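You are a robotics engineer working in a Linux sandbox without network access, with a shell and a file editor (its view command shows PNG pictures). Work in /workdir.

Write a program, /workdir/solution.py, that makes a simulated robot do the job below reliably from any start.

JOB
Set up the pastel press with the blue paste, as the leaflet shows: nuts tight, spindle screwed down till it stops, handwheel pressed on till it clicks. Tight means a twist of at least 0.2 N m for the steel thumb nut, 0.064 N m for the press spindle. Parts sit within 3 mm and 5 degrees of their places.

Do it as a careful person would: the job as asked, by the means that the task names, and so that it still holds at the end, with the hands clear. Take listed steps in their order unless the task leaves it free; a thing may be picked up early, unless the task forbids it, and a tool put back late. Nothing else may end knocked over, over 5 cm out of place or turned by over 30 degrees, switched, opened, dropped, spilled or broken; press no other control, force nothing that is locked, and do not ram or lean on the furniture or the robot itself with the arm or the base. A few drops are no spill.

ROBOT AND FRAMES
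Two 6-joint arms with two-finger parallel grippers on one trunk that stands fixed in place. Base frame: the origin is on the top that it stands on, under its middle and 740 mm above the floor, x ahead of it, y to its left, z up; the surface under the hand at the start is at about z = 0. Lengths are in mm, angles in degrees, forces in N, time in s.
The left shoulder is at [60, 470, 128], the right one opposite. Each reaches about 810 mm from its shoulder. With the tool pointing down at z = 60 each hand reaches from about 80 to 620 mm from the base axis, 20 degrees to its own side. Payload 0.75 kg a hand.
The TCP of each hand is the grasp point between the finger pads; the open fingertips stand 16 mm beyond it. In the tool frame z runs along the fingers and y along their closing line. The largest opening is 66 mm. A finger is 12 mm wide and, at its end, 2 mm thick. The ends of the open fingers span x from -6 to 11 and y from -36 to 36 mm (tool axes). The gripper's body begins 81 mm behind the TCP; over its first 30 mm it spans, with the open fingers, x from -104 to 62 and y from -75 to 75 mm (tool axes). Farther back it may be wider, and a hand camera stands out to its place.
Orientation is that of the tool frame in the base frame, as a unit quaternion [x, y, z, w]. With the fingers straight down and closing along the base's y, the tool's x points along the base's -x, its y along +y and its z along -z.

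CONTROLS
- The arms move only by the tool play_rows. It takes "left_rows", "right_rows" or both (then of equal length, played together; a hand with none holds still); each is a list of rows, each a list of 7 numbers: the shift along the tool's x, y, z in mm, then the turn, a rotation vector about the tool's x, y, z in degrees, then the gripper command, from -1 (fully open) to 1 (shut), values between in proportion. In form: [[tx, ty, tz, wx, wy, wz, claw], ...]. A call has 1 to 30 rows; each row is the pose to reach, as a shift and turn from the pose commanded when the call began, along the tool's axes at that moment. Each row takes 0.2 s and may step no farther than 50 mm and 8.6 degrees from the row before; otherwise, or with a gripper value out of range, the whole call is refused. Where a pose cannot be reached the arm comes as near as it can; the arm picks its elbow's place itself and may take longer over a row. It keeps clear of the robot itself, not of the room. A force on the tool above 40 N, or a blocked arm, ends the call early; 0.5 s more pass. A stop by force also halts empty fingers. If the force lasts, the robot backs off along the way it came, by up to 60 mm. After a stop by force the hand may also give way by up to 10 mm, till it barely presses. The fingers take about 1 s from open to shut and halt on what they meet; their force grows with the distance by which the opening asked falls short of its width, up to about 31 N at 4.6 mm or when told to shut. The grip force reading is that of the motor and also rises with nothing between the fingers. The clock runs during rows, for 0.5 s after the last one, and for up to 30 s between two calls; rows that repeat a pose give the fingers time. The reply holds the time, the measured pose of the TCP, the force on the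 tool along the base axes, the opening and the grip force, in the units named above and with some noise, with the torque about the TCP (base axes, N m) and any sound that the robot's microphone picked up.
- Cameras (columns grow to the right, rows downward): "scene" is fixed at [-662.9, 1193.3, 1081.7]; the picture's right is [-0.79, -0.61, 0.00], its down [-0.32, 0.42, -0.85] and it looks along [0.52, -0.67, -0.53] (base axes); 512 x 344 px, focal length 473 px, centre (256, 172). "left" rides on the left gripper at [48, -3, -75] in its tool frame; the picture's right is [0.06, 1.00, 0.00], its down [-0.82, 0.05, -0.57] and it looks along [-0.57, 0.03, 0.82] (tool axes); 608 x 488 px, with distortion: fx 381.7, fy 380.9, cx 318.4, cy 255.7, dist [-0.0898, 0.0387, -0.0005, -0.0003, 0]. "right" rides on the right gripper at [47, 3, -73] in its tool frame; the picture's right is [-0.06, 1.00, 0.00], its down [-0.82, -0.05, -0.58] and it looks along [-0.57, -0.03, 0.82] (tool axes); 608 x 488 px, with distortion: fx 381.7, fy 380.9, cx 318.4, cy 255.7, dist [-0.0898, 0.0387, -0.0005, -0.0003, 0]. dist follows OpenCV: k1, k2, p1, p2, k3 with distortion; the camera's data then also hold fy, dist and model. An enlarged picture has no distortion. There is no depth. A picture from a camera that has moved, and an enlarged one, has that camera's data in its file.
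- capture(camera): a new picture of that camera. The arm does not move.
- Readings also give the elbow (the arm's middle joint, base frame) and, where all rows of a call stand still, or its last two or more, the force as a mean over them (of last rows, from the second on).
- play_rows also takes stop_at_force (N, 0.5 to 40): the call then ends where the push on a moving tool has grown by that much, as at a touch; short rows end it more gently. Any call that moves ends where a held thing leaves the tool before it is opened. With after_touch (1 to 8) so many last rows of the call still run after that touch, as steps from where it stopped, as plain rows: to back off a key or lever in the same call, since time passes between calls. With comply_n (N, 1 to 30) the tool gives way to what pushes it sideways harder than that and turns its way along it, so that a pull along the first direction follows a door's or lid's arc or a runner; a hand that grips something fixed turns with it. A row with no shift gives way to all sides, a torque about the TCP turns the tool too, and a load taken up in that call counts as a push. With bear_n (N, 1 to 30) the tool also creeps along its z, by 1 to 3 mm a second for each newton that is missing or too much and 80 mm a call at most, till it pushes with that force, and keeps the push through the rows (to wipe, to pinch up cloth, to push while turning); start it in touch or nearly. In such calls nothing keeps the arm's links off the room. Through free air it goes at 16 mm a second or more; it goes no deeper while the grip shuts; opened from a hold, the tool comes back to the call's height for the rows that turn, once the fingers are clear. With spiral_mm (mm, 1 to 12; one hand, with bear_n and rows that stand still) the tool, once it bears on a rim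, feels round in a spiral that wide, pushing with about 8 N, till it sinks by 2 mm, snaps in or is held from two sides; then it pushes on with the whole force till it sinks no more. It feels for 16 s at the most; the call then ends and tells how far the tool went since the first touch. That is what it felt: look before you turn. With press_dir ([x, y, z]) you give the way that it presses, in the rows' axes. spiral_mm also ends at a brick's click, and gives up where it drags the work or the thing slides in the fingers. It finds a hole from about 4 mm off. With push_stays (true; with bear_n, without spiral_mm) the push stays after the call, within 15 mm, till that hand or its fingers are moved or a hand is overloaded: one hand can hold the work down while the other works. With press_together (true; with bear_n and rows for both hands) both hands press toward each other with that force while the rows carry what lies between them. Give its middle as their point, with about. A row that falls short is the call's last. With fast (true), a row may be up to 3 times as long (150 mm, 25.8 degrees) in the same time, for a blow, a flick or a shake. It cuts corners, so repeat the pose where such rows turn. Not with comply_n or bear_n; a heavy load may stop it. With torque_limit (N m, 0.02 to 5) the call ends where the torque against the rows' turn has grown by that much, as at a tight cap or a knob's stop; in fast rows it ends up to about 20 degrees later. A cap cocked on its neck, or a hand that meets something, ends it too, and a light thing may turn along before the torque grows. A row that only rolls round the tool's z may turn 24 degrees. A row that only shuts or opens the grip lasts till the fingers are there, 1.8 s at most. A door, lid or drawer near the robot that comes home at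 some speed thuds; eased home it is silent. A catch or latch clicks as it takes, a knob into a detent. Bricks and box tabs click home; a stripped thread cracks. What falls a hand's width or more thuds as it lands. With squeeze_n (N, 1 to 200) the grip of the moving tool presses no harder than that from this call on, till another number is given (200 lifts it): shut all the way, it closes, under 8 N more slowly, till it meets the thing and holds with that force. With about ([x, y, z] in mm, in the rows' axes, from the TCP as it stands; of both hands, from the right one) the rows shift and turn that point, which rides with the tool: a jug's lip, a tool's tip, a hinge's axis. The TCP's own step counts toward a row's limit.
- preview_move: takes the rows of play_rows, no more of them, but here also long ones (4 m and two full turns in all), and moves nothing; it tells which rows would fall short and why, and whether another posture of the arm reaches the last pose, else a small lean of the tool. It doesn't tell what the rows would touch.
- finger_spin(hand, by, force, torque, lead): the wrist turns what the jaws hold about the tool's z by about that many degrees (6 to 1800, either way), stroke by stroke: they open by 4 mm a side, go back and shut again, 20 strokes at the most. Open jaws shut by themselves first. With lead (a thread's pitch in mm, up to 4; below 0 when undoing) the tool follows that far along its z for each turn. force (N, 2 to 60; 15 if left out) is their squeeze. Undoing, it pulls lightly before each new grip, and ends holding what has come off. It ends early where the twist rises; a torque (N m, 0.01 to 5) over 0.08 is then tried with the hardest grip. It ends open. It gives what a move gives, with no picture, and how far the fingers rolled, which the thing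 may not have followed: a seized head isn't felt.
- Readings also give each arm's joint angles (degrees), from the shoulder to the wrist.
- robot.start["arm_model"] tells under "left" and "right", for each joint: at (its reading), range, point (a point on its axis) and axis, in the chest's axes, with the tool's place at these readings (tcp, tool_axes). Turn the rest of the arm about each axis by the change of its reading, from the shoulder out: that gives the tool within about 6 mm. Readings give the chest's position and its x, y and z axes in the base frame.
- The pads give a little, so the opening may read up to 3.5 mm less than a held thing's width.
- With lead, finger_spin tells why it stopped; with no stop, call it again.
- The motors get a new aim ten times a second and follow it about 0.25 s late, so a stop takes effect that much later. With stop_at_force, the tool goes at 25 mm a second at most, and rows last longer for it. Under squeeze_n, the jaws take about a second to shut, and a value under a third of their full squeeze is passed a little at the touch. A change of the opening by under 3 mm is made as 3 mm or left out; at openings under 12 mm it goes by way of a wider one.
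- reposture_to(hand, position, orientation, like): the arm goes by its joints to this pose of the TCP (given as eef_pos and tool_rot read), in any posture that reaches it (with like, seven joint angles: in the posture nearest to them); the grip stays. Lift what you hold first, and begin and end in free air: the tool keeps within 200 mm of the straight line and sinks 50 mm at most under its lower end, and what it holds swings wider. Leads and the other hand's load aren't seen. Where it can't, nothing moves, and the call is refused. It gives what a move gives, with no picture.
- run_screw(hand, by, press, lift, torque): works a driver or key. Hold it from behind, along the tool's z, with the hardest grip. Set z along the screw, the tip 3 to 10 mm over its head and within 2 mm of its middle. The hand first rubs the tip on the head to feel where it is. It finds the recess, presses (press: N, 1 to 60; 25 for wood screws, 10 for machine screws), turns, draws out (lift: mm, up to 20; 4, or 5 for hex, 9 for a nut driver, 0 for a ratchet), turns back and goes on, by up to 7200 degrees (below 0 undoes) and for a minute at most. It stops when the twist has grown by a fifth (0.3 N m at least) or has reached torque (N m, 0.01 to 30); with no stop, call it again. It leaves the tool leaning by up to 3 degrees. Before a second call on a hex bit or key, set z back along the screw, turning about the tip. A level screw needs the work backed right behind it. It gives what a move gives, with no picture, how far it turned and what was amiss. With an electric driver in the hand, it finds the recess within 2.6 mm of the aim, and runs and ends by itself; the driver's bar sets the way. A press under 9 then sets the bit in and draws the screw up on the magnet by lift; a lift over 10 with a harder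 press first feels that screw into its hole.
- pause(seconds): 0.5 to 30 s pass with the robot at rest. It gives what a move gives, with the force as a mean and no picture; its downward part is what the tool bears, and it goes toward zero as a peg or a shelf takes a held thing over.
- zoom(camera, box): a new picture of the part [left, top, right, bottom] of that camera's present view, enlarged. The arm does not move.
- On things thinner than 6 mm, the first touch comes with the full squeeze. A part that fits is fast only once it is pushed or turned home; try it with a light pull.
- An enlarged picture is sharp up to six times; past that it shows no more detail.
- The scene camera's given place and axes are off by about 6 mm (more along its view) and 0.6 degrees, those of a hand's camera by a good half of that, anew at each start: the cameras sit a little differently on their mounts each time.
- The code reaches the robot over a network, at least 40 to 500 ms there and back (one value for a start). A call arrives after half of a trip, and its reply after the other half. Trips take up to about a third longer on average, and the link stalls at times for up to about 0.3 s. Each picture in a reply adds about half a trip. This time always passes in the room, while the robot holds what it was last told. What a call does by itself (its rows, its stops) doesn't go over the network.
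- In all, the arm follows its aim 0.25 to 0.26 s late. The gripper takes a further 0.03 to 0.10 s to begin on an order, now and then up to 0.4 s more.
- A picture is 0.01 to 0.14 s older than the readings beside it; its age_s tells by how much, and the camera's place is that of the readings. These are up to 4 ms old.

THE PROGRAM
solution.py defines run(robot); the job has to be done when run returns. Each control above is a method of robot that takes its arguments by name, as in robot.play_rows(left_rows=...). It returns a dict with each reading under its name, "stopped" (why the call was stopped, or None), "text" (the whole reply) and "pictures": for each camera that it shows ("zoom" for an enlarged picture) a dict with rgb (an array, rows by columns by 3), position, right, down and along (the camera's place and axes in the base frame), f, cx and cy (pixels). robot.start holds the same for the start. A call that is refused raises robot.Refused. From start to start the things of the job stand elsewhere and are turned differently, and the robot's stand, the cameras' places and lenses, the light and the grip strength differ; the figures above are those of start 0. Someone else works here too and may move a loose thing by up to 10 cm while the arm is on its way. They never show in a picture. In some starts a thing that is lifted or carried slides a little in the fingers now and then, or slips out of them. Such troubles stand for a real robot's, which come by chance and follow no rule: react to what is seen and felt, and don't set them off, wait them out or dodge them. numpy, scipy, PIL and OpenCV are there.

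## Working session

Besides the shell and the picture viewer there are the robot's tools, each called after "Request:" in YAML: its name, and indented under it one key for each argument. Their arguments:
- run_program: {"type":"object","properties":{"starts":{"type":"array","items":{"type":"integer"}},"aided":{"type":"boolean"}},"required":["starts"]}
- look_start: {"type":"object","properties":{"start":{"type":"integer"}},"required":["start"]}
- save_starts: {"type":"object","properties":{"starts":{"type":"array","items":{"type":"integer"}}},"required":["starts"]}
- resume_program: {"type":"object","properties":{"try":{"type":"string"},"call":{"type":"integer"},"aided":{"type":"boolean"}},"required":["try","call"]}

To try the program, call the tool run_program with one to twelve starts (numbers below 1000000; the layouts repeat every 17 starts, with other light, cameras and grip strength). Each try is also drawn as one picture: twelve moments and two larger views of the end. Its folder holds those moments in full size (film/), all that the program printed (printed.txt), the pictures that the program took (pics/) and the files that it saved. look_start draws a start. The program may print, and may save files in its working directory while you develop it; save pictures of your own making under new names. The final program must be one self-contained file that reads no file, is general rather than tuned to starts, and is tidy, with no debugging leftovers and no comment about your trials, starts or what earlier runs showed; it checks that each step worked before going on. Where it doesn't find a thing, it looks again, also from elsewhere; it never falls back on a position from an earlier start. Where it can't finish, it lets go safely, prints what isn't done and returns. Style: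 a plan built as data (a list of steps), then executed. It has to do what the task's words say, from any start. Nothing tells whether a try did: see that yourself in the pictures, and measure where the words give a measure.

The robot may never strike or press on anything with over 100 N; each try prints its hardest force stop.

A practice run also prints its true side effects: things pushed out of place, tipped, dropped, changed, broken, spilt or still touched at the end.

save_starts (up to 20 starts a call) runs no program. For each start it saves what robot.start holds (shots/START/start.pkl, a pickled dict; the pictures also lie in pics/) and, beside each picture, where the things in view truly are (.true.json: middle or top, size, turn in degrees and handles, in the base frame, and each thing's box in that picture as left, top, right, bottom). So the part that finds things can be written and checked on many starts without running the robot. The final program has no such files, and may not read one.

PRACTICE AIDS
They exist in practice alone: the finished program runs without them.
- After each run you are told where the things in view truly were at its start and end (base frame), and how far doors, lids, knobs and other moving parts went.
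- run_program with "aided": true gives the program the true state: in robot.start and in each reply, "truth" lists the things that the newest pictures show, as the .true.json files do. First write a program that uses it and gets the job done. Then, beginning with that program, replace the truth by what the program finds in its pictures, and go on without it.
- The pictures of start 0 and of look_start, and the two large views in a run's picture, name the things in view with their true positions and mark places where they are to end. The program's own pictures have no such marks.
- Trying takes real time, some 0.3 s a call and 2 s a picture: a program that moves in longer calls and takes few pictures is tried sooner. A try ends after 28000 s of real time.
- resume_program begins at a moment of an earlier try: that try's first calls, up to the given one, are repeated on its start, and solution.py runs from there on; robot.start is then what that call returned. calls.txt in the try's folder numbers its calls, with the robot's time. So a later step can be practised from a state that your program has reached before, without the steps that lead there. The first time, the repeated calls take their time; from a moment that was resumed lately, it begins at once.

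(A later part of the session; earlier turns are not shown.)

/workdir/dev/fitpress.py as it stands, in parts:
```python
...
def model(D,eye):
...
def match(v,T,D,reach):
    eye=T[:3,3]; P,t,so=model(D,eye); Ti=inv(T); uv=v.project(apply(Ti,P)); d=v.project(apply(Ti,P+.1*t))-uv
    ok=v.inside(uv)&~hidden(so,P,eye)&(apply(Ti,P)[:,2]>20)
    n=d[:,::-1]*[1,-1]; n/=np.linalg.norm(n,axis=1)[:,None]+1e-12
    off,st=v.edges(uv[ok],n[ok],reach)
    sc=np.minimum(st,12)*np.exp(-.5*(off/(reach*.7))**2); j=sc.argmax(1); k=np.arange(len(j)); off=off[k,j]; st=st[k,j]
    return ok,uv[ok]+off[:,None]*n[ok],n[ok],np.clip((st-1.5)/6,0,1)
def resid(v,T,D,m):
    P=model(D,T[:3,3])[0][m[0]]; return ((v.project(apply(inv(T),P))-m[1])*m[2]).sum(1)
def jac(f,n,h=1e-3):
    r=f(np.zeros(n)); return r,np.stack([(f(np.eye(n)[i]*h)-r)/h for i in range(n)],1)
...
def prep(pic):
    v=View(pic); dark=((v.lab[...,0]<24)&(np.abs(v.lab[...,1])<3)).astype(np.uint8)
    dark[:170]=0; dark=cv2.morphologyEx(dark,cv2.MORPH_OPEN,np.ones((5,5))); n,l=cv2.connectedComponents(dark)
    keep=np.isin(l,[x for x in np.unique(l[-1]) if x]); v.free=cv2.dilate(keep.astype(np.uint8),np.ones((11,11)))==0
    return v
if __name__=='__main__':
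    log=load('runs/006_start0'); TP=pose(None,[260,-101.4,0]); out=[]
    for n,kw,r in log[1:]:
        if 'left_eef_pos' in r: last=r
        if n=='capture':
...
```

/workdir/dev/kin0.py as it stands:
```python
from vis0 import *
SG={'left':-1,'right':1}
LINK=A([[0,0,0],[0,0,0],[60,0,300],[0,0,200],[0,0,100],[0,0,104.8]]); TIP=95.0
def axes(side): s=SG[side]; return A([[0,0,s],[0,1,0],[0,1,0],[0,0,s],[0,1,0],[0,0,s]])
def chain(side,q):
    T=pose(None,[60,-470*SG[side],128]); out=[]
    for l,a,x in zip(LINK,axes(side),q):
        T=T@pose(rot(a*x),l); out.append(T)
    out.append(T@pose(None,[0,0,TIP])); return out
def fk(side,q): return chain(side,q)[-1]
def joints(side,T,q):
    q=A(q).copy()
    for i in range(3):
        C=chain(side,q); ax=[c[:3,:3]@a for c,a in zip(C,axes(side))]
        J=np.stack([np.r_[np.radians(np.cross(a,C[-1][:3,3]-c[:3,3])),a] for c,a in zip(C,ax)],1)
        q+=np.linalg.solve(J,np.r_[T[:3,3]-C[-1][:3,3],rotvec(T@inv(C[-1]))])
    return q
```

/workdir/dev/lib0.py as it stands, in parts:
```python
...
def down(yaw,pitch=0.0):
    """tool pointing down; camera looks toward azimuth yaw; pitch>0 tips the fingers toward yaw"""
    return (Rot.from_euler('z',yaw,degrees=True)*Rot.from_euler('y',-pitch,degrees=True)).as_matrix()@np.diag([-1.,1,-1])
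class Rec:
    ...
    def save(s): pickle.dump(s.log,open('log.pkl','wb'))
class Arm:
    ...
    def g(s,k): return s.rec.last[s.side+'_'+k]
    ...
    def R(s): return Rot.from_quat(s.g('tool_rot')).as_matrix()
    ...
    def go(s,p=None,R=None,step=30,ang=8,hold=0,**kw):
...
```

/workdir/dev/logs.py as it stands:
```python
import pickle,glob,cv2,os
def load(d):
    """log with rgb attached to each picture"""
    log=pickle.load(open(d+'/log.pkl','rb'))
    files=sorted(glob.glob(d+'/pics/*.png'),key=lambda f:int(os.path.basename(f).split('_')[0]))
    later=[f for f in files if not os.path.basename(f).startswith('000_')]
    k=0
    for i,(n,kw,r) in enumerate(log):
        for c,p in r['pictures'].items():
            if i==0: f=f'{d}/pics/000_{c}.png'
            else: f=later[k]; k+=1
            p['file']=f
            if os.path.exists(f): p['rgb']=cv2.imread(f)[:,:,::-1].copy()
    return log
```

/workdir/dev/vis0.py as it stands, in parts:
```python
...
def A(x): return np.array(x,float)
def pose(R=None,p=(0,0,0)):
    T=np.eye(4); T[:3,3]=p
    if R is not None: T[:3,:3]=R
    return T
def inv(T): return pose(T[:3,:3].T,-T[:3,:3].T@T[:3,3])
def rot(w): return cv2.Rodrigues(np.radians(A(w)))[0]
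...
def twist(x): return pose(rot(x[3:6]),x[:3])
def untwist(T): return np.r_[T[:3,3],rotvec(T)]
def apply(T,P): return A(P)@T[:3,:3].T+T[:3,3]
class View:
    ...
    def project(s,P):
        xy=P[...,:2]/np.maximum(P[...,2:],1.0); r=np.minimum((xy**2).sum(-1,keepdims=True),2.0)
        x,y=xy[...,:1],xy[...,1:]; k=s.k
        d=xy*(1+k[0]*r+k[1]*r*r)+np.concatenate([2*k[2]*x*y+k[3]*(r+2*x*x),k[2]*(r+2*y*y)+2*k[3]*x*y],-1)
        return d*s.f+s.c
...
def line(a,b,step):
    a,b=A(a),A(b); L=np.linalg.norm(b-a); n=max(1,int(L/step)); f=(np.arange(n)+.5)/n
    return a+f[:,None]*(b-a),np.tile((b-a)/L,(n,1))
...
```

Request:
run_program:
  starts: [0]
  aided: true

```text
start 0: the program ran to its end; ended at 47 s after 36 calls; force stops 0; side effects: none; picture: runs/007_start0/film.png
truly, at the start (base frame, mm): catch tray middle [188.0, 314.0, 8.0], turned 79.0 degrees; brass die middle [184.0, 103.0, 16.0], turned -112.0 degrees; steel barrel middle [279.0, 412.0, 35.0], turned 102.0 degrees; blue paste slug middle [280.0, 66.0, 23.0], turned 157.0 degrees; white piston middle [340.0, -91.0, 16.0], turned 156.0 degrees; red yoke middle [230.0, -422.0, 11.0], turned -2.0 degrees; steel thumb nut middle [258.0, -247.0, 8.0], turned -92.0 degrees; press spindle middle [30.0, -256.0, 37.0], turned 87.0 degrees; black handwheel middle [273.0, -543.0, 9.0], turned -156.0 degrees; press leaflet middle [509.0, 95.0, 133.0], turned -96.0 degrees
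truly, at the end (base frame, mm): catch tray middle [188.0, 314.0, 8.0], turned 79.0 degrees; brass die middle [184.0, 103.0, 16.0], turned -112.0 degrees; steel barrel middle [279.0, 412.0, 35.0], turned 102.0 degrees; blue paste slug middle [280.0, 66.0, 23.0], turned 157.0 degrees; white piston middle [340.0, -91.0, 16.0], turned 156.0 degrees; red yoke middle [230.0, -422.0, 11.0], turned -2.0 degrees; steel thumb nut middle [258.0, -247.0, 8.0], turned -92.0 degrees; steel thumb nut middle [454.0, -313.0, 8.0], turned 108.0 degrees; press spindle middle [30.0, -256.0, 37.0], turned 87.0 degrees; black handwheel middle [273.0, -543.0, 9.0], turned -156.0 degrees; plaster cube middle [520.0, 910.0, 30.0], turned -60.0 degrees
left -1 66.1 0.0
right -1 66.1 0.1
left -0.5 50.2 0.1
right -0.5 50.2 0.1
left 0 33.1 0.2
right 0 33.1 0.0
left 0.5 17.1 0.2
right 0.5 17.1 0.0
left 1 0.0 24.1
right 1 0.0 24.2
left -1 66.1 0.0
right -1 66.1 0.1
 t 30.2 cmd [ 400. -150.  330.] err [-46.3 -32.3  -1.6] rot [-14.64   3.     9.44] F [-0.9, -1.6, 0.5] T [-0.05, 0.08, 0.1] q [43.0, -26.3, 0.0, 126.5, 58.2, 3.5, -42.0]
 t 34.3 cmd [ 400. -150.  330.] err [-45.8 -31.5  -1.1] rot [-14.38   2.77   9.44] F [0.3, 0.1, 1.2] T [0.03, 0.02, 0.01] q [43.0, -26.1, 0.0, 126.6, 67.3, 3.3, 39.1]
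 t 46.0 cmd [200.   0. 450.] err [-61.1 -37.7 -32.9] rot [-15.25   3.19   8.82] F [-2.8, -3.9, -0.4] T [-0.04, 0.0, -0.11] q [54.5, 0.6, 0.0, 102.1, 108.7, 81.5, -92.9]
```

```bash
cd /workdir; rm -f tmp/a.png; python3 - <<'E'
import sys,cv2
sys.path.insert(0,'dev')
from kin0 import *
from logs import load
log=load('runs/007_start0'); ims=[]
std=set(log[1][2].keys())
for n,kw,r in log[1:]:
    if 'left_eef_pos' in r:
        last=r
        ex={k:r[k] for k in r if k not in std and 'allow' not in k}
        if ex or r['stopped']: print(n,ex,r['stopped'])
    if n=='zoom':
        v=View(r['pictures']['zoom']); C=pose(rot([0.438,-0.36,-0.368])@v.read[:3,:3],v.read[:3,3])
        q=A(last['right_joint angles'])[[0,1,3,4,5,6]]+[-0.93,0.19,0.01,4.06,-0.67,-6.66]; T=pose(None,[-1.5,-6,1])@fk('right',q)
        e=apply(inv(T),C[:3,3]); ax=np.abs(e).argmax(); a,b=[i for i in range(3) if i!=ax]; print(e)
        S=2.2; u=np.arange(-130,130,1/S); w=np.arange(-260,40,1/S) if b==2 else np.arange(-150,150,1/S)
        P=np.zeros((len(w),len(u),3)); P[...,a]=u[None]; P[...,b]=w[:,None]
        if ax==2: P[...,2]=-90
        uv=v.project(apply(inv(C)@T,P)).astype(np.float32); im=cv2.remap(v.rgb,uv[...,0],uv[...,1],cv2.INTER_CUBIC)
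        im=(255*(im/255)**.55).astype(np.uint8)[:,:,::-1].copy(); o=im.copy()
        for x in range(-120,130,20): X=int((x-u[0])*S); cv2.line(o,(X,0),(X,2000),(255,0,0),1); cv2.putText(im,str(x),(X-12,10),0,.35,(0,0,255))
        for x in range(-260,160,20): X=int((x-w[0])*S); cv2.line(o,(0,X),(2000,X),(255,0,0),1); cv2.putText(im,str(x),(0,X),0,.35,(0,0,255))
        cv2.putText(im,'xyz'[a]+'xyz'[b],(40,40),0,.8,(0,0,255),2)
        ims.append(cv2.addWeighted(im,.8,o,.2,0))
cv2.imwrite('tmp/a.png',np.vstack([np.hstack(ims[:2]),np.hstack(ims[2:])]))
E
```

```text
play_rows {'left_mean force': [-2.16, -2.34, -1.59], 'right_mean force': [-1.16, -1.97, -1.86]} None
play_rows {'left_mean force': [-1.47, -1.39, -0.44], 'right_mean force': [-0.75, -1.22, -1.5]} None
play_rows {'left_mean force': [-1.46, -1.68, -1.29], 'right_mean force': [-0.83, -1.22, -1.43]} None
play_rows {'left_mean force': [-1.73, -1.33, -1.15], 'right_mean force': [-1.35, -2.0, -2.27]} None
play_rows {'left_mean force': [-1.74, -1.35, -1.23], 'right_mean force': [-1.6, -2.36, -2.22]} None
play_rows {'left_mean force': [-1.37, -1.69, -1.46], 'right_mean force': [1.48, 2.86, 2.68]} None
play_rows {'left_mean force': [-1.6, -1.39, -0.83], 'right_mean force': [2.11, 3.66, 3.78]} None
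play_rows {'left_mean force': [-1.65, -0.92, -0.57], 'right_mean force': [1.21, 2.03, 2.15]} None
play_rows {'left_mean force': [-0.15, -0.69, -0.06], 'right_mean force': [1.06, 1.6, 1.69]} None
play_rows {'left_mean force': [-0.25, -0.47, 0.19], 'right_mean force': [-2.04, -3.1, -3.09]} None
play_rows {'left_mean force': [-0.42, -0.61, 0.18], 'right_mean force': [-1.82, -3.51, -3.17]} None
play_rows {'left_mean force': [-0.53, -0.59, 0.12], 'right_mean force': [-0.36, -1.22, -0.62]} None
play_rows {'right hand out of reach, approached as far as the arm can': "row 6 (row 6: the arm can't take that pose from this posture; short by 8.0 mm and 3.0 degrees)"} None
[-347.45818177 1844.56811475   89.28353715]
play_rows {'left_mean force': [-0.27, -0.3, -0.17], 'right_mean force': [0.16, 0.07, 0.87]} None
[1845.93831967  341.09899701   90.30065599]
play_rows {'left_mean force': [-0.46, -0.41, 0.15], 'right_mean force': [-0.77, -0.4, 0.01]} None
[1847.6666158   335.27649538   86.05476192]
play_rows {'left_mean force': [-0.36, -0.25, -0.03], 'right_mean force': [0.0, -0.68, 0.59]} None
play_rows {'left_mean force': [-0.31, -0.26, -0.08], 'right_mean force': [-2.33, -3.22, -1.26]} None
[-136.35668943 -120.65713037 1607.91773862]
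```

View /workdir/tmp/a.png

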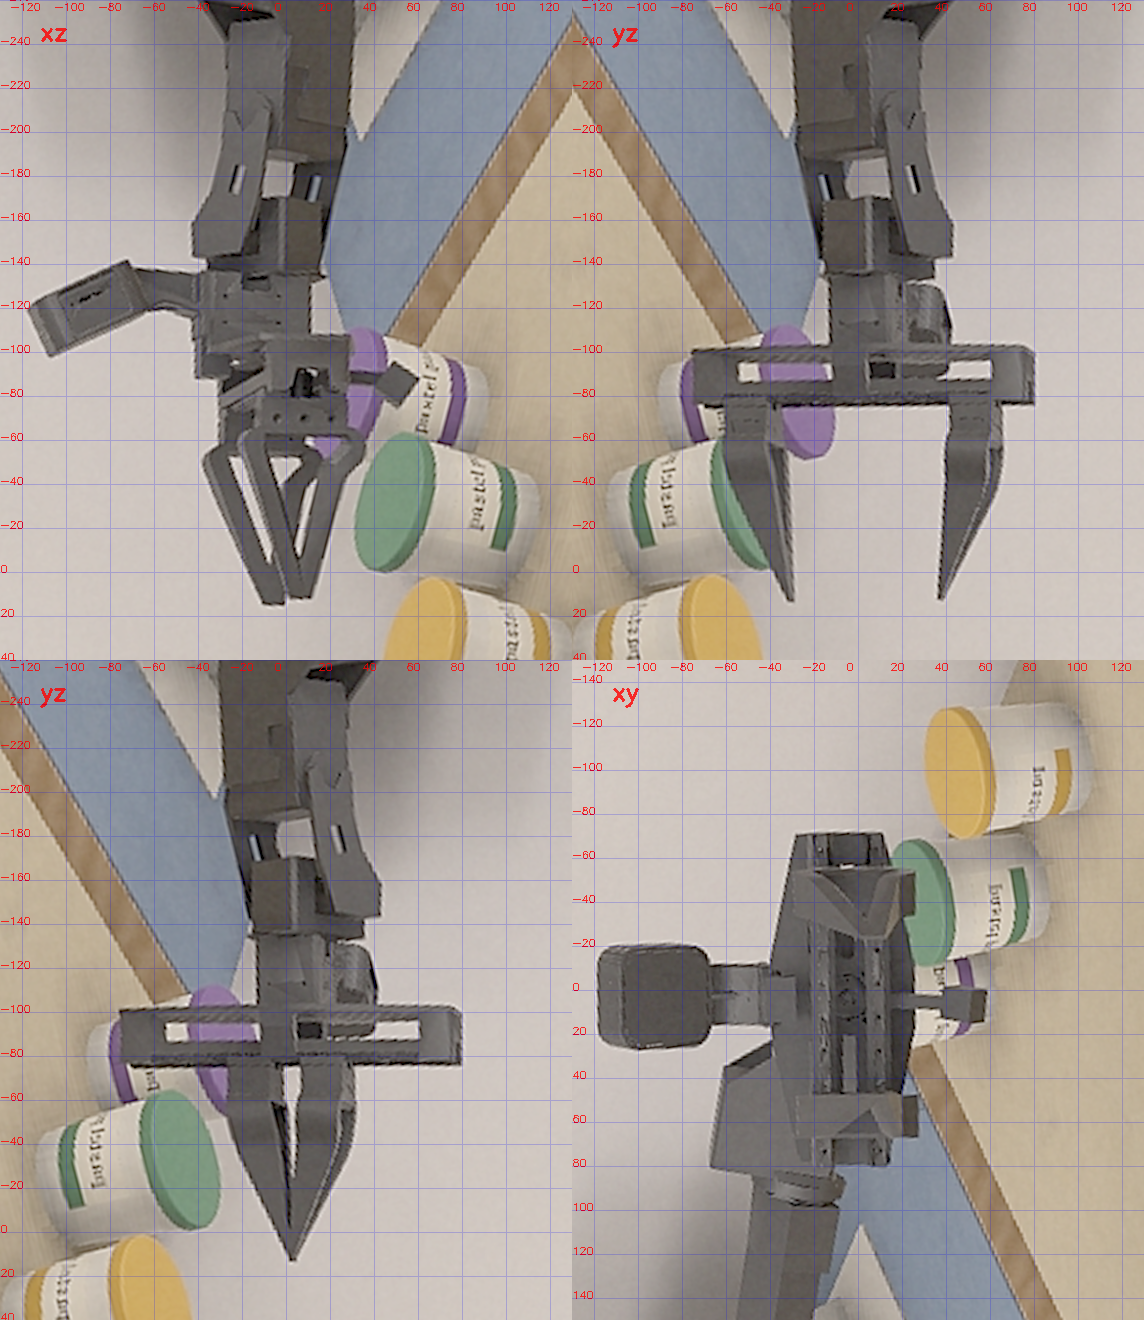

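```bash
cd /workdir; cat > solution.py <<'E'
import sys,os
sys.path.insert(0,'/workdir/dev')
from lib0 import *
from kin0 import *
def run(robot):
    rec=Rec(robot); R=Arm(rec,'right'); L=Arm(rec,'left')
    def q(): return joints('right',pose(R.R,R.p),A(R.g('joint angles'))[[0,1,3,4,5,6]])
    out=[]
    try:
        L.go([250,400,300],down(0),step=45)
        for P,pit in (([330,-50,225],0),([250,-250,130],0),([330,90,240],40)):
            R.go(R.cp*[1,1,0]+[0,0,230]); R.go(A(P)*[1,1,0]+[0,0,230],down(60,pit)); R.go(P,hold=3)
            q0=joints('right',pose(R.cR,R.cp),q())
            for d in [.5,1,1.5,1.6,1.7,1.7,1.7,1.3,1.0,.8,.6,.4,.2,0,-.1,-.1,-.1,1.0,-.2,-1.2,1]:
                qc=q0+d*A([1,-1,1,1,-1,1]); T=fk('right',qc); r=R.go(T[:3,3],T[:3,:3],hold=2)
                out.append((qc,q(),r['right_mean force'],R.g('wrist_torque'),q0))
        pickle.dump(out,open('out.pkl','wb'))
    finally: rec.save()
E
```

```text
(no output)
```

Request:
run_program:
  starts: [0,18]
  aided: true

```text
start 0: the program ran to its end; ended at 112 s after 73 calls; force stops 0; side effects: none; picture: runs/008_start0/film.png
truly, at the start (base frame, mm): catch tray middle [188.0, 314.0, 8.0], turned 79.0 degrees; brass die middle [184.0, 103.0, 16.0], turned -112.0 degrees; steel barrel middle [279.0, 412.0, 35.0], turned 102.0 degrees; blue paste slug middle [280.0, 66.0, 23.0], turned 157.0 degrees; white piston middle [340.0, -91.0, 16.0], turned 156.0 degrees; red yoke middle [230.0, -422.0, 11.0], turned -2.0 degrees; steel thumb nut middle [258.0, -247.0, 8.0], turned -92.0 degrees; press spindle middle [30.0, -256.0, 37.0], turned 87.0 degrees; black handwheel middle [273.0, -543.0, 9.0], turned -156.0 degrees; press leaflet middle [509.0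, 95.0, 133.0], turned -96.0 degrees
truly, at the end (base frame, mm): catch tray middle [188.0, 314.0, 8.0], turned 79.0 degrees; brass die middle [184.0, 103.0, 16.0], turned -112.0 degrees; steel barrel middle [279.0, 412.0, 35.0], turned 102.0 degrees; blue paste slug middle [280.0, 66.0, 23.0], turned 157.0 degrees; white piston middle [340.0, -91.0, 16.0], turned 156.0 degrees; red yoke middle [230.0, -422.0, 11.0], turned -2.0 degrees; steel thumb nut middle [258.0, -247.0, 8.0], turned -92.0 degrees; press spindle middle [30.0, -256.0, 37.0], turned 87.0 degrees; black handwheel middle [273.0, -543.0, 9.0], turned -156.0 degrees; press leaflet middle [509.0, 95.0, 133.0], turned -96.0 degrees

start 18: the program ran to its end; ended at 118 s after 73 calls; force stops 0; side effects: none; picture: runs/008_start18/film.png
truly, at the start (base frame, mm): catch tray middle [369.0, 274.0, 8.0], turned -6.0 degrees; brass die middle [349.0, 76.0, 16.0], turned 42.0 degrees; steel barrel middle [223.0, 390.0, 35.0], turned 155.0 degrees; blue paste slug middle [261.0, 198.0, 23.0], turned 21.0 degrees; white piston middle [125.0, 202.0, 16.0], turned -70.0 degrees; red yoke middle [166.0, -222.0, 11.0], turned 14.0 degrees; steel thumb nut middle [373.0, -314.0, 8.0], turned 42.0 degrees; steel thumb nut middle [207.0, -383.0, 8.0], turned -99.0 degrees; press spindle middle [414.0, -99.0, 37.0], turned -129.0 degrees; black handwheel middle [415.0, -184.0, 9.0], turned -95.0 degrees; press leaflet middle [611.0, 231.0, 133.0], turned -92.0 degrees
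truly, at the end (base frame, mm): catch tray middle [369.0, 274.0, 8.0], turned -6.0 degrees; brass die middle [349.0, 76.0, 16.0], turned 42.0 degrees; steel barrel middle [223.0, 390.0, 35.0], turned 155.0 degrees; blue paste slug middle [261.0, 198.0, 23.0], turned 21.0 degrees; white piston middle [125.0, 202.0, 16.0], turned -70.0 degrees; red yoke middle [166.0, -222.0, 11.0], turned 14.0 degrees; steel thumb nut middle [373.0, -314.0, 8.0], turned 42.0 degrees; steel thumb nut middle [207.0, -383.0, 8.0], turned -99.0 degrees; press spindle middle [414.0, -99.0, 37.0], turned -129.0 degrees; black handwheel middle [415.0, -184.0, 9.0], turned -95.0 degrees; press leaflet middle [611.0, 231.0, 133.0], turned -92.0 degrees
```

```bash
cd /workdir; python3 - <<'E'
import sys,pickle
sys.path.insert(0,'dev')
from kin0 import *
np.set_printoptions(suppress=True,linewidth=200,precision=2)
for d in ('008_start0','008_start18'):
    o=pickle.load(open(f'runs/{d}/out.pkl','rb')); E=[];Ts=[]
    for k,(qc,q,F,M,q0) in enumerate(o):
        C=chain('right',q); ax=[c[:3,:3]@a for c,a in zip(C,axes('right'))]
        tau=A([a@(np.cross((C[-1][:3,3]-c[:3,3])/1000,F)+M) for c,a in zip(C,ax)])
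        E.append(qc-q); Ts.append(tau)
        if d=='008_start0' and k<21: print(qc[0]-q0[0] if 0 else round(qc[0]-q0[0],1),q-q0,qc-q,tau)
    E=A(E);Ts=A(Ts)
    for s in range(3):
        e=E[s*21:s*21+21]; t=Ts[s*21:s*21+21]
        print('max',e.max(0),'min',e.min(0)); f=A([np.polyfit(t[:,i],e[:,i],1) for i in range(6)]); print('  K',-1/f[:,0],'off',f[:,1])
E
```

```text
0.5 [ 0.24  0.19 -0.31  0.42 -0.09  0.08] [ 0.26 -0.69  0.81  0.08 -0.41  0.42] [-0.09 -0.6  -1.03 -0.01 -0.67  0.04]
1.0 [ 0.84  0.02  0.03  0.62 -0.37  0.89] [ 0.16 -1.02  0.97  0.38 -0.63  0.11] [-0.26 -0.63 -1.16 -0.11 -0.83  0.03]
1.5 [ 1.29 -0.04  0.98  1.26 -1.09  1.47] [ 0.21 -1.46  0.52  0.24 -0.41  0.03] [-0.09 -0.82 -2.03 -0.07 -1.6  -0.01]
1.6 [ 1.46  0.05  0.75  1.32 -0.84  1.35] [ 0.14 -1.65  0.85  0.28 -0.76  0.25] [-0.2  -0.5  -1.6  -0.09 -1.37  0.01]
1.7 [ 1.47 -0.03  1.23  1.62 -1.41  1.41] [ 0.23 -1.67  0.47  0.08 -0.29  0.29] [-0.22 -0.67 -2.05 -0.06 -1.68  0.01]
1.7 [ 1.46 -0.26  1.6   1.67 -1.71  1.41] [ 0.24 -1.44  0.1   0.03  0.01  0.29] [-0.23 -0.68 -2.07 -0.1  -1.72  0.02]
1.7 [ 1.47 -0.3   1.64  1.67 -1.72  1.41] [ 0.23 -1.4   0.06  0.03  0.02  0.29] [-0.11 -0.48 -1.76 -0.04 -1.5  -0.01]
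1.3 [ 1.42 -0.29  1.4   1.42 -1.21  1.32] [-0.12 -1.01 -0.1  -0.12 -0.09 -0.02] [ 0.1   1.03  1.12  0.03  0.5  -0.02]
1.0 [ 0.96 -0.2   1.09  1.26 -1.03  0.83] [ 0.04 -0.8  -0.09 -0.26  0.03  0.17] [0.15 0.93 0.98 0.07 0.39 0.01]
0.8 [ 0.69 -0.21  1.12  1.26 -1.04  0.56] [ 0.11 -0.59 -0.32 -0.46  0.24  0.24] [ 0.08  0.27  0.04  0.04 -0.17  0.01]
0.6 [ 0.64 -0.19  0.9   0.74 -0.57  0.39] [-0.04 -0.41 -0.3  -0.14 -0.03  0.21] [ 0.26  0.99  1.33  0.08  0.72 -0.04]
0.4 [ 0.5  -0.19  0.64  0.69 -0.41  0.25] [-0.1  -0.21 -0.24 -0.29  0.01  0.15] [0.06 1.17 1.83 0.02 1.16 0.03]
0.2 [ 0.39 -0.25  0.61  0.37 -0.42  0.22] [-0.19  0.05 -0.41 -0.17  0.22 -0.02] [ 0.03  0.88  1.56  0.07  1.07 -0.  ]
0.0 [ 0.02 -0.09  0.16  0.1  -0.12  0.04] [-0.02  0.09 -0.16 -0.1   0.12 -0.04] [ 0.26  0.85  1.45  0.15  0.96 -0.  ]
-0.1 [ 0.02 -0.24  0.14 -0.05  0.    0.01] [-0.12  0.34 -0.24 -0.05  0.1  -0.11] [0.01 1.04 2.05 0.05 1.5  0.01]
-0.1 [ 0.   -0.18 -0.03 -0.05  0.1  -0.01] [-0.1   0.28 -0.07 -0.05 -0.   -0.09] [0.12 1.01 1.88 0.09 1.35 0.03]
-0.1 [-0.   -0.13 -0.14 -0.05  0.16 -0.02] [-0.1   0.23  0.04 -0.05 -0.06 -0.08] [-0.02  0.79  1.63  0.    1.22  0.04]
1.0 [ 0.68 -0.14 -0.    0.83 -0.28  0.78] [ 0.32 -0.86  1.    0.17 -0.72  0.22] [-0.25 -0.71 -1.25 -0.09 -0.84  0.03]
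-0.2 [-0.14 -0.02 -0.32 -0.26  0.34 -0.21] [-0.06  0.22  0.12  0.06 -0.14  0.01] [ 0.06  0.83  1.68  0.06  1.22 -0.01]
-1.2 [-1.06  0.39 -0.51 -1.33  0.87 -0.88] [-0.14  0.81 -0.69  0.13  0.33 -0.32] [0.15 0.92 2.08 0.1  1.6  0.01]
1.0 [ 0.75  0.26 -0.01  0.74 -0.37  1.02] [ 0.25 -1.26  1.01  0.26 -0.63 -0.02] [-0.17 -0.67 -1.55 -0.06 -1.19  0.04]
max [0.32 0.81 1.01 0.38 0.33 0.42] min [-0.19 -1.67 -0.69 -0.46 -0.76 -0.32]
  K [ 1.34 -1.33  4.21  0.58 -5.95 -2.5 ] off [ 0.04 -0.77  0.19  0.02 -0.15  0.09]
max [0.53 1.02 0.48 0.15 0.47 0.69] min [-0.07 -0.82 -0.7  -0.56 -0.31  0.04]
  K [ 1.5  -0.76  3.49  0.59 -2.58  0.56] off [ 0.13  0.08 -0.13 -0.19  0.11  0.25]
max [ 0.18  0.54  0.96  0.4  -0.11  0.41] min [-0.31 -1.54 -0.38 -0.54 -1.03 -0.51]
  K [ 1.92 -1.35  4.11  0.83 -4.79  0.2 ] off [-0.1  -0.33  0.53  0.12 -0.72 -0.03]
max [0.26 0.79 1.02 0.29 0.32 0.23] min [-0.12 -1.59 -0.61 -0.47 -0.59 -0.26]
  K [ 5.73 -1.36  4.25  0.47 -8.05 -0.49] off [ 0.05 -0.39 -0.02 -0.12 -0.1   0.03]
max [0.49 1.3  0.44 0.06 0.86 0.59] min [-0.18 -0.67 -1.02 -0.66 -0.52 -0.23]
  K [ 1.78 -0.56  2.96  0.6  -3.71  0.5 ] off [ 0.06  0.16 -0.32 -0.26  0.25  0.05]
max [0.14 0.83 0.4  0.62 0.53 0.19] min [-0.23 -1.44 -1.08 -0.33 -0.51 -0.47]
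  K [  6.86  -1.38   6.42   0.36 -19.73   0.71] off [-0.08 -0.33 -0.22  0.23 -0.12 -0.16]
```

```bash
cd /workdir; python3 - <<'E'
import sys,pickle
sys.path.insert(0,'dev')
from kin0 import *
np.set_printoptions(suppress=True,linewidth=200,precision=1,floatmode='fixed',sign=' ')
d='008_start0'
o=pickle.load(open(f'runs/{d}/out.pkl','rb')); log=pickle.load(open(f'runs/{d}/log.pkl','rb'))
rs=[r for n,kw,r in log if n=='play_rows' and len(kw.get('right_rows',[]))==3 and kw['right_rows'][0]==kw['right_rows'][2]]
print(len(rs),len(o))
for k,((qc,q,F,M,q0),r) in enumerate(zip(o,rs)):
    if k>=42: break
    qr=A(r['right_joint angles'])[[0,1,3,4,5,6]]; T=fk('right',qc)
    print(round(qc[0]-q0[0],1),np.array2string(qc-qr,precision=2),A(r['right_eef_pos'])-T[:3,3],A(F),[x[:30] for x in r if 'reach' in x] or '')
E
```

```text
62 63
0.5 [ 0.26 -0.72  0.80  0.10 -0.28  0.36] [ 3.0 -0.1 -1.9] [ 2.2  3.3  2.2] 
1.0 [ 0.16 -1.22  1.10  0.30 -0.78  0.16] [ 3.2  0.1 -4.0] [ 2.7  3.6  2.3] 
1.5 [ 0.26 -1.62  0.70  0.20 -0.58  0.16] [  3.4   0.5 -10.1] [ 4.6  7.3  3.5] 
1.6 [ 0.16 -1.72  0.80  0.30 -0.68  0.26] [  3.0   0.7 -10.1] [ 4.1  6.1  2.5] 
1.7 [ 0.16 -1.72  0.50  0.10 -0.18  0.26] [  3.5   1.3 -12.2] [ 5.1  7.8  3.4] 
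1.7 [ 0.16 -1.62  0.40  0.10 -0.18  0.26] [  3.3   1.2 -12.1] [ 5.0  7.7  3.3] 
1.7 [ 0.16 -1.62  0.40  0.10 -0.18  0.26] [  3.2   1.1 -12.0] [ 4.4  6.9  2.7] 
1.3 [-0.14 -1.22  0.20 -0.10 -0.28 -0.04] [-0.6  1.7 -9.3] [-1.7 -2.5 -2.8] 
1.0 [ 0.06 -0.92  0.00 -0.20  0.02  0.16] [ 0.2  1.4 -7.5] [-1.6 -2.1 -2.6] 
0.8 [ 0.06 -0.72 -0.20 -0.40  0.22  0.26] [ 0.1  1.2 -6.7] [ 0.1  0.5 -0.6] 
0.6 [-0.04 -0.52 -0.20 -0.10 -0.08  0.26] [-0.7  0.3 -5.1] [-2.7 -3.5 -3.1] 
0.4 [-0.04 -0.32 -0.20 -0.30  0.02  0.26] [-1.6  0.8 -3.1] [-3.6 -5.4 -3.9] 
0.2 [-0.24 -0.12 -0.20 -0.10  0.12  0.06] [-2.0  1.0 -1.6] [-3.2 -4.9 -3.1] 
0.0 [-0.04  0.08 -0.20 -0.20  0.22 -0.04] [-0.5  0.2  0.0] [-3.4 -4.3 -3.0] 
-0.1 [-0.14  0.18  0.00 -0.10 -0.08 -0.04] [-1.4  0.0  1.8] [-4.5 -6.9 -4.0] 
-0.1 [-0.14  0.08  0.10 -0.10 -0.08 -0.04] [-1.2  0.0  2.1] [-4.2 -6.0 -3.7] 
-0.1 [-0.04  0.08  0.20 -0.10 -0.08 -0.04] [-1.1  0.1  2.2] [-3.6 -5.6 -3.1] 
1.0 [ 0.36 -0.92  1.10  0.20 -0.78  0.26] [ 3.5 -0.7 -2.4] [ 2.9  3.9  2.6] 
-0.2 [-0.04  0.18  0.10 -0.00 -0.08  0.06] [-0.6 -0.4  2.5] [-3.8 -5.7 -3.3] 
-1.2 [-0.14  0.78 -0.60  0.10  0.32 -0.24] [-1.6 -1.0  3.5] [-5.2 -7.1 -3.8] 
1.0 [ 0.26 -1.42  1.20  0.20 -0.78  0.06] [ 3.8  0.3 -5.9] [ 3.7  5.5  2.9] 
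0.5 [ 0.18  0.43  0.45  0.10 -0.28  0.18] [ 1.7  0.3  4.7] [ 1.5  1.2  1.9] 
1.0 [ 0.18 -0.07  0.35 -0.10 -0.08  0.48] [ 1.6  0.4  1.1] [ 2.4  2.0  1.3] 
1.5 [ 0.18 -0.57  0.25 -0.10 -0.08  0.38] [ 0.9  0.2 -1.6] [ 3.0  2.6  1.0] 
1.6 [ 0.28 -0.67  0.25  0.00 -0.18  0.48] [ 1.5 -0.3 -1.7] [ 3.0  3.1  1.0] 
1.7 [ 0.18 -0.67  0.25  0.10 -0.28  0.28] [ 0.9 -0.4 -1.9] [ 3.0  2.9  0.5] 
1.7 [ 0.18 -0.67  0.25  0.10 -0.18  0.28] [ 0.7 -0.5 -2.1] [ 3.1  2.9  0.6] 
1.7 [ 0.18 -0.67  0.15  0.10 -0.18  0.28] [ 0.5 -0.7 -2.2] [ 2.6  2.8  0.5] 
1.3 [ 0.08 -0.17 -0.25 -0.30  0.22  0.28] [-1.0 -0.1 -2.3] [ 0.7  1.4 -0.5] 
1.0 [ 0.18  0.13 -0.45 -0.40  0.32  0.28] [-1.6 -0.9 -1.7] [-1.7 -1.3 -2.4] 
0.8 [ 0.08  0.33 -0.45 -0.30  0.22  0.08] [-1.8 -1.5 -0.6] [-1.9 -2.0 -2.5] 
0.6 [ 0.08  0.53 -0.55 -0.40  0.42  0.08] [-1.9 -0.8  0.1] [-2.3 -2.1 -1.8] 
0.4 [ 0.18  0.73 -0.55 -0.60  0.32  0.68] [-2.2 -1.3  0.8] [-2.6 -3.0 -1.8] 
0.2 [-0.02  0.73 -0.25 -0.20  0.12  0.38] [-1.3 -0.8  2.8] [-2.3 -2.9 -1.6] 
0.0 [-0.02  0.83 -0.35 -0.40  0.32  0.28] [-1.7 -0.4  2.4] [-2.8 -2.4 -1.4] 
-0.1 [ 0.08  0.93 -0.45 -0.50  0.42  0.28] [-1.9  0.0  2.4] [-2.6 -2.4 -0.9] 
-0.1 [ 0.08  0.83 -0.35 -0.50  0.32  0.38] [-1.6  0.2  2.6] [-2.3 -2.1 -0.7] 
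-0.1 [ 0.08  0.83 -0.25 -0.50  0.32  0.38] [-1.4  0.3  2.8] [-2.1 -1.8 -0.7] 
1.0 [ 0.48 -0.27  0.55  0.00 -0.38  0.38] [ 2.8 -0.4  1.3] [ 2.1  2.2  1.2] 
-0.2 [-0.02  0.63 -0.35 -0.30  0.02  0.08] [-2.0 -0.6  1.7] [-2.9 -2.7 -1.4] 
-1.2 [-0.02  0.93 -0.45 -0.30  0.22  0.28] [-2.0 -0.7  2.6] [-3.0 -3.1 -1.9] 
1.0 [ 0.48 -0.97  0.35 -0.10 -0.18  0.38] [ 2.1 -0.2 -3.0] [ 3.4  3.0  0.4] 
```

```bash
cd /workdir; cat > dev/fiterr2.py <<'E'
import sys,pickle
sys.path.insert(0,'/workdir/dev')
from kin0 import *
from fitpress import *
np.set_printoptions(suppress=True,linewidth=200,precision=2)
exec(open('dev/fiterr.py').read().split('def run(')[0].split("precision=2)")[1].replace('print(','('))
log=load('runs/006_start0'); V=[prep(r['pictures'][kw['camera']]) for n,kw,r in log if n=='capture']
D=A([89.99,50.08,95.13,7.81,40.04,75,49.5,40,58.13,7.9,156.02,184,3.78,11.42,78.07,38.47,84.2,4.13,38,73])
obs=[]
for v,(c,q,T),t in zip(V,data,taus):
    m=match(v,T,D,2); r=resid(v,T,D,m); w=m[3]/(1+(r/.5)**2); obs.append((c,q,t,v,model(D,T[:3,3])[0][m[0]],m,np.sqrt(w)/.6))
G=dict(off=[3]*6,cam=[5]*3+[.4]*3,comp=[0,.5,.5,2,2,0],sgn=[0,0,0,.3,.3,0],base=[5,5,5,0,0,0],tilt=[0,0,0,1,1,0],intr=[5,5,5,5,.01,0],link=[3,3,3,3,0,0],gain=[.02]*6)
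keys=list(G)
def res(x):
    P=pose(rot([0,0,x[2]]),[260+x[0],-101.4+x[1],x[3]]); r=[]; X=x[4:].reshape(2,-1,6)
    for c,q,t,v,pts,m,w in obs:
        y=dict(zip(keys,X[int(c=='right')])); S=pose(None,[60,-470*SG[c],0])
        qq=q+y['off']+y['comp']*t+y['sgn']*np.tanh(t/.05)+y['gain']*(q-[60,15,60,0,100,0])
        C=chain(c,qq); F=C[-1].copy(); F[:3,3]+=y['link'][0]*C[1][:3,2]+y['link'][1]*C[2][:3,2]+y['link'][2]*C[2][:3,1]+y['link'][3]*C[0][:3,0]
        Tm=S@twist(y['base']+y['tilt'])@inv(S)@F@M[c]@twist(y['cam'])
        f,cc,k=v.f,v.c,v.k; v.f=f+y['intr'][:2]; v.c=cc+y['intr'][2:4]; v.k=k+[y['intr'][4],0,0,0,0]
        r.append(w*((v.project(apply(inv(Tm)@P,pts))-m[1])*m[2]).sum(1)); v.f,v.c,v.k=f,cc,k
    return np.concatenate(r)
n=4+2*6*len(keys); x0=np.zeros(n); x0[:2]=3; X=x0[4:].reshape(2,-1,6)
X[0,0]=[-1.2,0,0.3,3,-.5,3.5]; X[0,1,1]=-5; X[1,0]=[-1.3,0,0,4.1,-.6,-6.8]; X[1,1,2]=-10
r,J=jac(lambda d:res(x0+d),n,1e-4); r=r-J@x0
for use in (['off','cam'],['comp'],['sgn'],['base'],['tilt'],['intr'],['link'],['gain'],['intr','comp'],['intr','base'],['intr','link'],keys):
    sd=np.r_[10,10,10,.3,np.tile(np.concatenate([A(G[k])*(k in use+['off','cam']) for k in keys]),2)]; sd=np.maximum(sd,1e-7)
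    x=-np.linalg.solve(J.T@J+np.diag(sd**-2),J.T@r); print(use,round(((r+J@x)**2).sum()),x[:4])
    for k in use: 
        i=keys.index(k); print('     ',k,x[4:].reshape(2,-1,6)[0,i]*(100 if k=='gain' else 1),x[4:].reshape(2,-1,6)[1,i]*(100 if k=='gain' else 1))
print('floor',sum(((w*resid(v,d[2],D,m))**2).sum() for (c,q,t,v,p,m,w),d in zip(obs,data)),len(r))
E
python3 dev/fiterr2.py
```

```text
['off', 'cam'] 10393 [3.54 3.26 0.03 2.38]
      off [-1.33 -0.2   0.24  3.07 -0.2   3.67] [-1.48 -0.52  0.07  4.13 -0.47 -6.89]
      cam [-1.02 -4.43 -1.77 -0.19  0.06 -0.03] [ -1.25   1.2  -11.54   0.41   0.04  -0.11]
['comp'] 7901 [2.13 4.14 0.08 2.09]
      comp [-0.    0.07  0.03  1.04 -0.14 -0.  ] [-0.    0.05 -0.06  0.   -0.   -0.  ]
['sgn'] 9689 [3.3  3.4  0.01 2.51]
      sgn [-0.   -0.    0.    0.05 -0.18 -0.  ] [-0.   -0.    0.   -0.   -0.02 -0.  ]
['base'] 4302 [ 1.49  1.74  0.03 -0.01]
      base [-0.08  4.08  2.27  0.   -0.    0.  ] [-0.29 -4.52 -0.07  0.    0.   -0.  ]
['tilt'] 6630 [2.2  3.18 0.03 2.38]
      tilt [-0.    0.   -0.   -1.99 -1.08  0.  ] [-0.   -0.    0.    0.93 -0.38 -0.  ]
['intr'] 10178 [3.5  3.24 0.04 2.44]
      intr [-0.38 -0.65  0.63 -2.41  0.   -0.  ] [-0.3  -0.19  1.85  0.16  0.   -0.  ]
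['link'] 6270 [0.79 3.78 0.14 0.69]
      link [-2.69 -2.74 -0.85  0.03 -0.   -0.  ] [-1.36 -1.07 -0.62 -1.32 -0.   -0.  ]
['gain'] 5643 [0.85 3.5  0.01 1.64]
      gain [ 0.95 -0.19 -0.75 -0.49 -0.47  0.19] [ 0.62  0.54 -0.11  0.01 -0.03  0.12]
['intr', 'comp'] 7706 [2.04 4.12 0.09 2.05]
      intr [ 0.89  0.58  1.64 -0.24 -0.   -0.  ] [ 0.22  0.13  1.14  0.07  0.   -0.  ]
      comp [-0.    0.07  0.03  1.09 -0.14 -0.  ] [-0.    0.05 -0.06  0.03  0.03 -0.  ]
['intr', 'base'] 4194 [ 1.45  1.77  0.04 -0.01]
      intr [-0.47 -0.63  1.88 -0.15 -0.   -0.  ] [ 0.23  0.2   0.04 -0.91  0.   -0.  ]
      base [-0.08  4.09  2.11  0.   -0.    0.  ] [-0.29 -4.54 -0.02  0.    0.   -0.  ]
['intr', 'link'] 5858 [0.58 4.26 0.18 0.49]
      intr [-3.55 -4.47  2.   -1.55  0.   -0.  ] [-0.39 -0.49  0.21 -0.86  0.01 -0.  ]
      link [-3.46 -3.35 -0.95  0.74 -0.   -0.  ] [-1.23 -0.98 -0.52 -1.19 -0.   -0.  ]
['off', 'cam', 'comp', 'sgn', 'base', 'tilt', 'intr', 'link', 'gain'] 3230 [1.78 1.34 0.07 0.02]
      off [-0.93  0.97 -0.8   3.11 -0.81  4.07] [-1.05 -0.21  0.47  3.96 -0.44 -6.7 ]
      cam [ 0.44 -5.35  2.13 -0.2  -0.05 -0.13] [ -0.86   0.28 -10.35   0.6    0.07  -0.09]
      comp [-0.   -0.08  0.2  -0.13 -0.46 -0.  ] [-0.    0.03 -0.17 -0.15 -0.34 -0.  ]
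      sgn [-0.    0.   -0.   -0.01  0.01 -0.  ] [-0.   -0.    0.   -0.   -0.01 -0.  ]
      base [-0.12  4.19 -0.47  0.   -0.    0.  ] [-0.32 -4.52 -3.88  0.    0.   -0.  ]
      tilt [-0.    0.   -0.    0.15 -0.32  0.  ] [-0.   -0.   -0.    0.33  0.07 -0.  ]
      intr [-1.14 -1.24  1.06  0.63 -0.   -0.  ] [ 0.07  0.06  0.36 -1.52  0.01 -0.  ]
      link [ 3.45  2.53  0.7  -4.53 -0.   -0.  ] [ 2.88  3.74  0.66 -3.81 -0.   -0.  ]
      gain [ 0.15 -0.43 -0.99 -0.25 -0.62  0.09] [ 0.09 -1.14 -0.95 -0.21 -1.25 -0.01]
floor 2176.4618486391696 17941
```

```bash
cd /workdir; python3 - <<'E'
import sys,pickle
sys.path.insert(0,'dev')
import kin0
from kin0 import *
from fitpress import jac
np.set_printoptions(suppress=True,linewidth=200,precision=2)
rows=[];lag=[]
for d in('004_start0','006_start0'):
    log=pickle.load(open(f'runs/{d}/log.pkl','rb'))
    def rd(r,c): return pose(Rot.from_quat(r[c+'_tool_rot']).as_matrix(),r[c+'_eef_pos']),A(r[c+'_joint angles'])[[0,1,3,4,5,6]]
    cmd={c:rd(log[0][2],c)[0] for c in SG}
    for n,kw,r in log:
        for c in SG:
            if n=='play_rows' and c+'_rows' in kw:
                T,q=rd(r,c); rows.append((c,T,q)); rr=A(kw[c+'_rows'])[:,:6]
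                prev=[x for x in rr if np.abs(x-rr[-1]).max()>0]; prev=prev[-1] if prev else np.zeros(6)
                qp=joints(c,cmd[c]@twist(prev),q); cmd[c]=cmd[c]@twist(rr[-1]); qc=joints(c,cmd[c],q)
                lag.append((c,q,qc-q,qc-qp,np.hypot(*(chain(c,q)[4][:2,3]-[60,-470*SG[c]]))))
L0=kin0.LINK.copy()
def res(x):
    kin0.LINK[:]=L0; kin0.LINK[1,2]+=x[0]; kin0.LINK[2,0]+=x[1]; kin0.LINK[2,2]+=x[2]; kin0.LINK[3,2]+=x[3]
    return np.concatenate([untwist(inv(T)@fk(c,q)@pose(None,x[4:7]))[:3] for c,T,q in rows])
r,J=jac(res,7); x=-np.linalg.solve(J.T@J+np.eye(7)*.1,J.T@r); print(x,res(x).std(),r.std())
for s in range(3):
    m=pickle.load(open(f'shots/{s}/start.pkl','rb'))['arm_model']['left']; P=A(m['point']+[m['tcp']]); print(np.linalg.norm(np.diff(P,axis=0),axis=1))
for c in SG:
    Ms=[]
    for s in range(17):
        st=pickle.load(open(f'shots/{s}/start.pkl','rb')); Ms.append(untwist(inv(rd(st,c)[0])@View(st['pictures'][c]).read))
    print(c,np.mean(Ms,0),np.std(Ms,0))
    for j in range(6):
        o=[]
        for sg in(1,-1):
            z=[(l[2][j],l[4]) for l in lag if l[0]==c and sg*l[3][j]>.3 and l[1][2]>35]; z=A(z); f=np.polyfit((z[:,1]-400)/100,z[:,0],1); o+=[len(z),f,(z[:,0]-np.polyval(f,(z[:,1]-400)/100)).std().round(2)]
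        print('  joint',j,*o)
E
rm -f tmp/a.png; python3 - <<'E'
import sys,cv2,numpy as np
sys.path.insert(0,'/workdir/dev')
from logs import load
P=[r['pictures']['left']['rgb'] for n,kw,r in load('/workdir/runs/007_start0') if n=='capture' and kw['camera']=='left']
M=np.hstack([cv2.resize(P[0][150:310,110:520],None,fx=2,fy=2),cv2.resize(P[3][150:310,200:430],None,fx=2,fy=2)])
cv2.imwrite('/workdir/tmp/a.png',(255*(M[:,:,::-1]/255)**.6).astype(np.uint8))
E
```

```text
[-0.29 -0.45  0.1   0.01 -0.05 -0.04 -0.29] 0.22990664946241943 0.3476097433062862
[ 48.     0.   305.89 200.03  99.97 104.81  95.01]
[ 48.     0.   305.9  199.96  99.98 104.71  95.01]
[ 48.     0.   305.88 200.08  99.98 104.71  95.01]
left [ 47.97  -2.84 -74.63 -28.09 -26.45  83.62] [0.24 0.13 0.3  0.07 0.08 0.06]
  joint 0 14 [-0.11  0.03] 0.16 15 [ 0.01 -0.2 ] 0.21
  joint 1 18 [-0.24  0.43] 0.44 10 [-0.44 -1.4 ] 0.13
  joint 2 11 [-0.11  0.27] 0.17 18 [ 0.   -0.45] 0.55
  joint 3 14 [-0.07  0.28] 0.24 12 [0.36 0.03] 0.13
  joint 4 21 [-0.08  0.23] 0.35 9 [ 0.27 -0.17] 0.17
  joint 5 13 [-0.26  0.2 ] 0.17 17 [ 0.01 -0.31] 0.29
right [ 47.93   2.87 -74.84 -26.86 -28.56  90.22] [0.45 0.24 0.46 0.07 0.08 0.07]
  joint 0 15 [-0.23  0.11] 0.23 20 [-0.15 -0.01] 0.2
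  joint 1 21 [-0.09  0.66] 0.36 11 [-0.44 -1.38] 0.14
  joint 2 15 [-0.04  0.42] 0.26 17 [ 0.29 -0.35] 0.36
  joint 3 13 [ 0.07 -0.05] 0.39 13 [0.29 0.04] 0.23
  joint 4 14 [-0.09  0.07] 0.3 15 [ 0.22 -0.23] 0.32
  joint 5 18 [-0.34  0.31] 0.37 16 [-0.19 -0.01] 0.23
```

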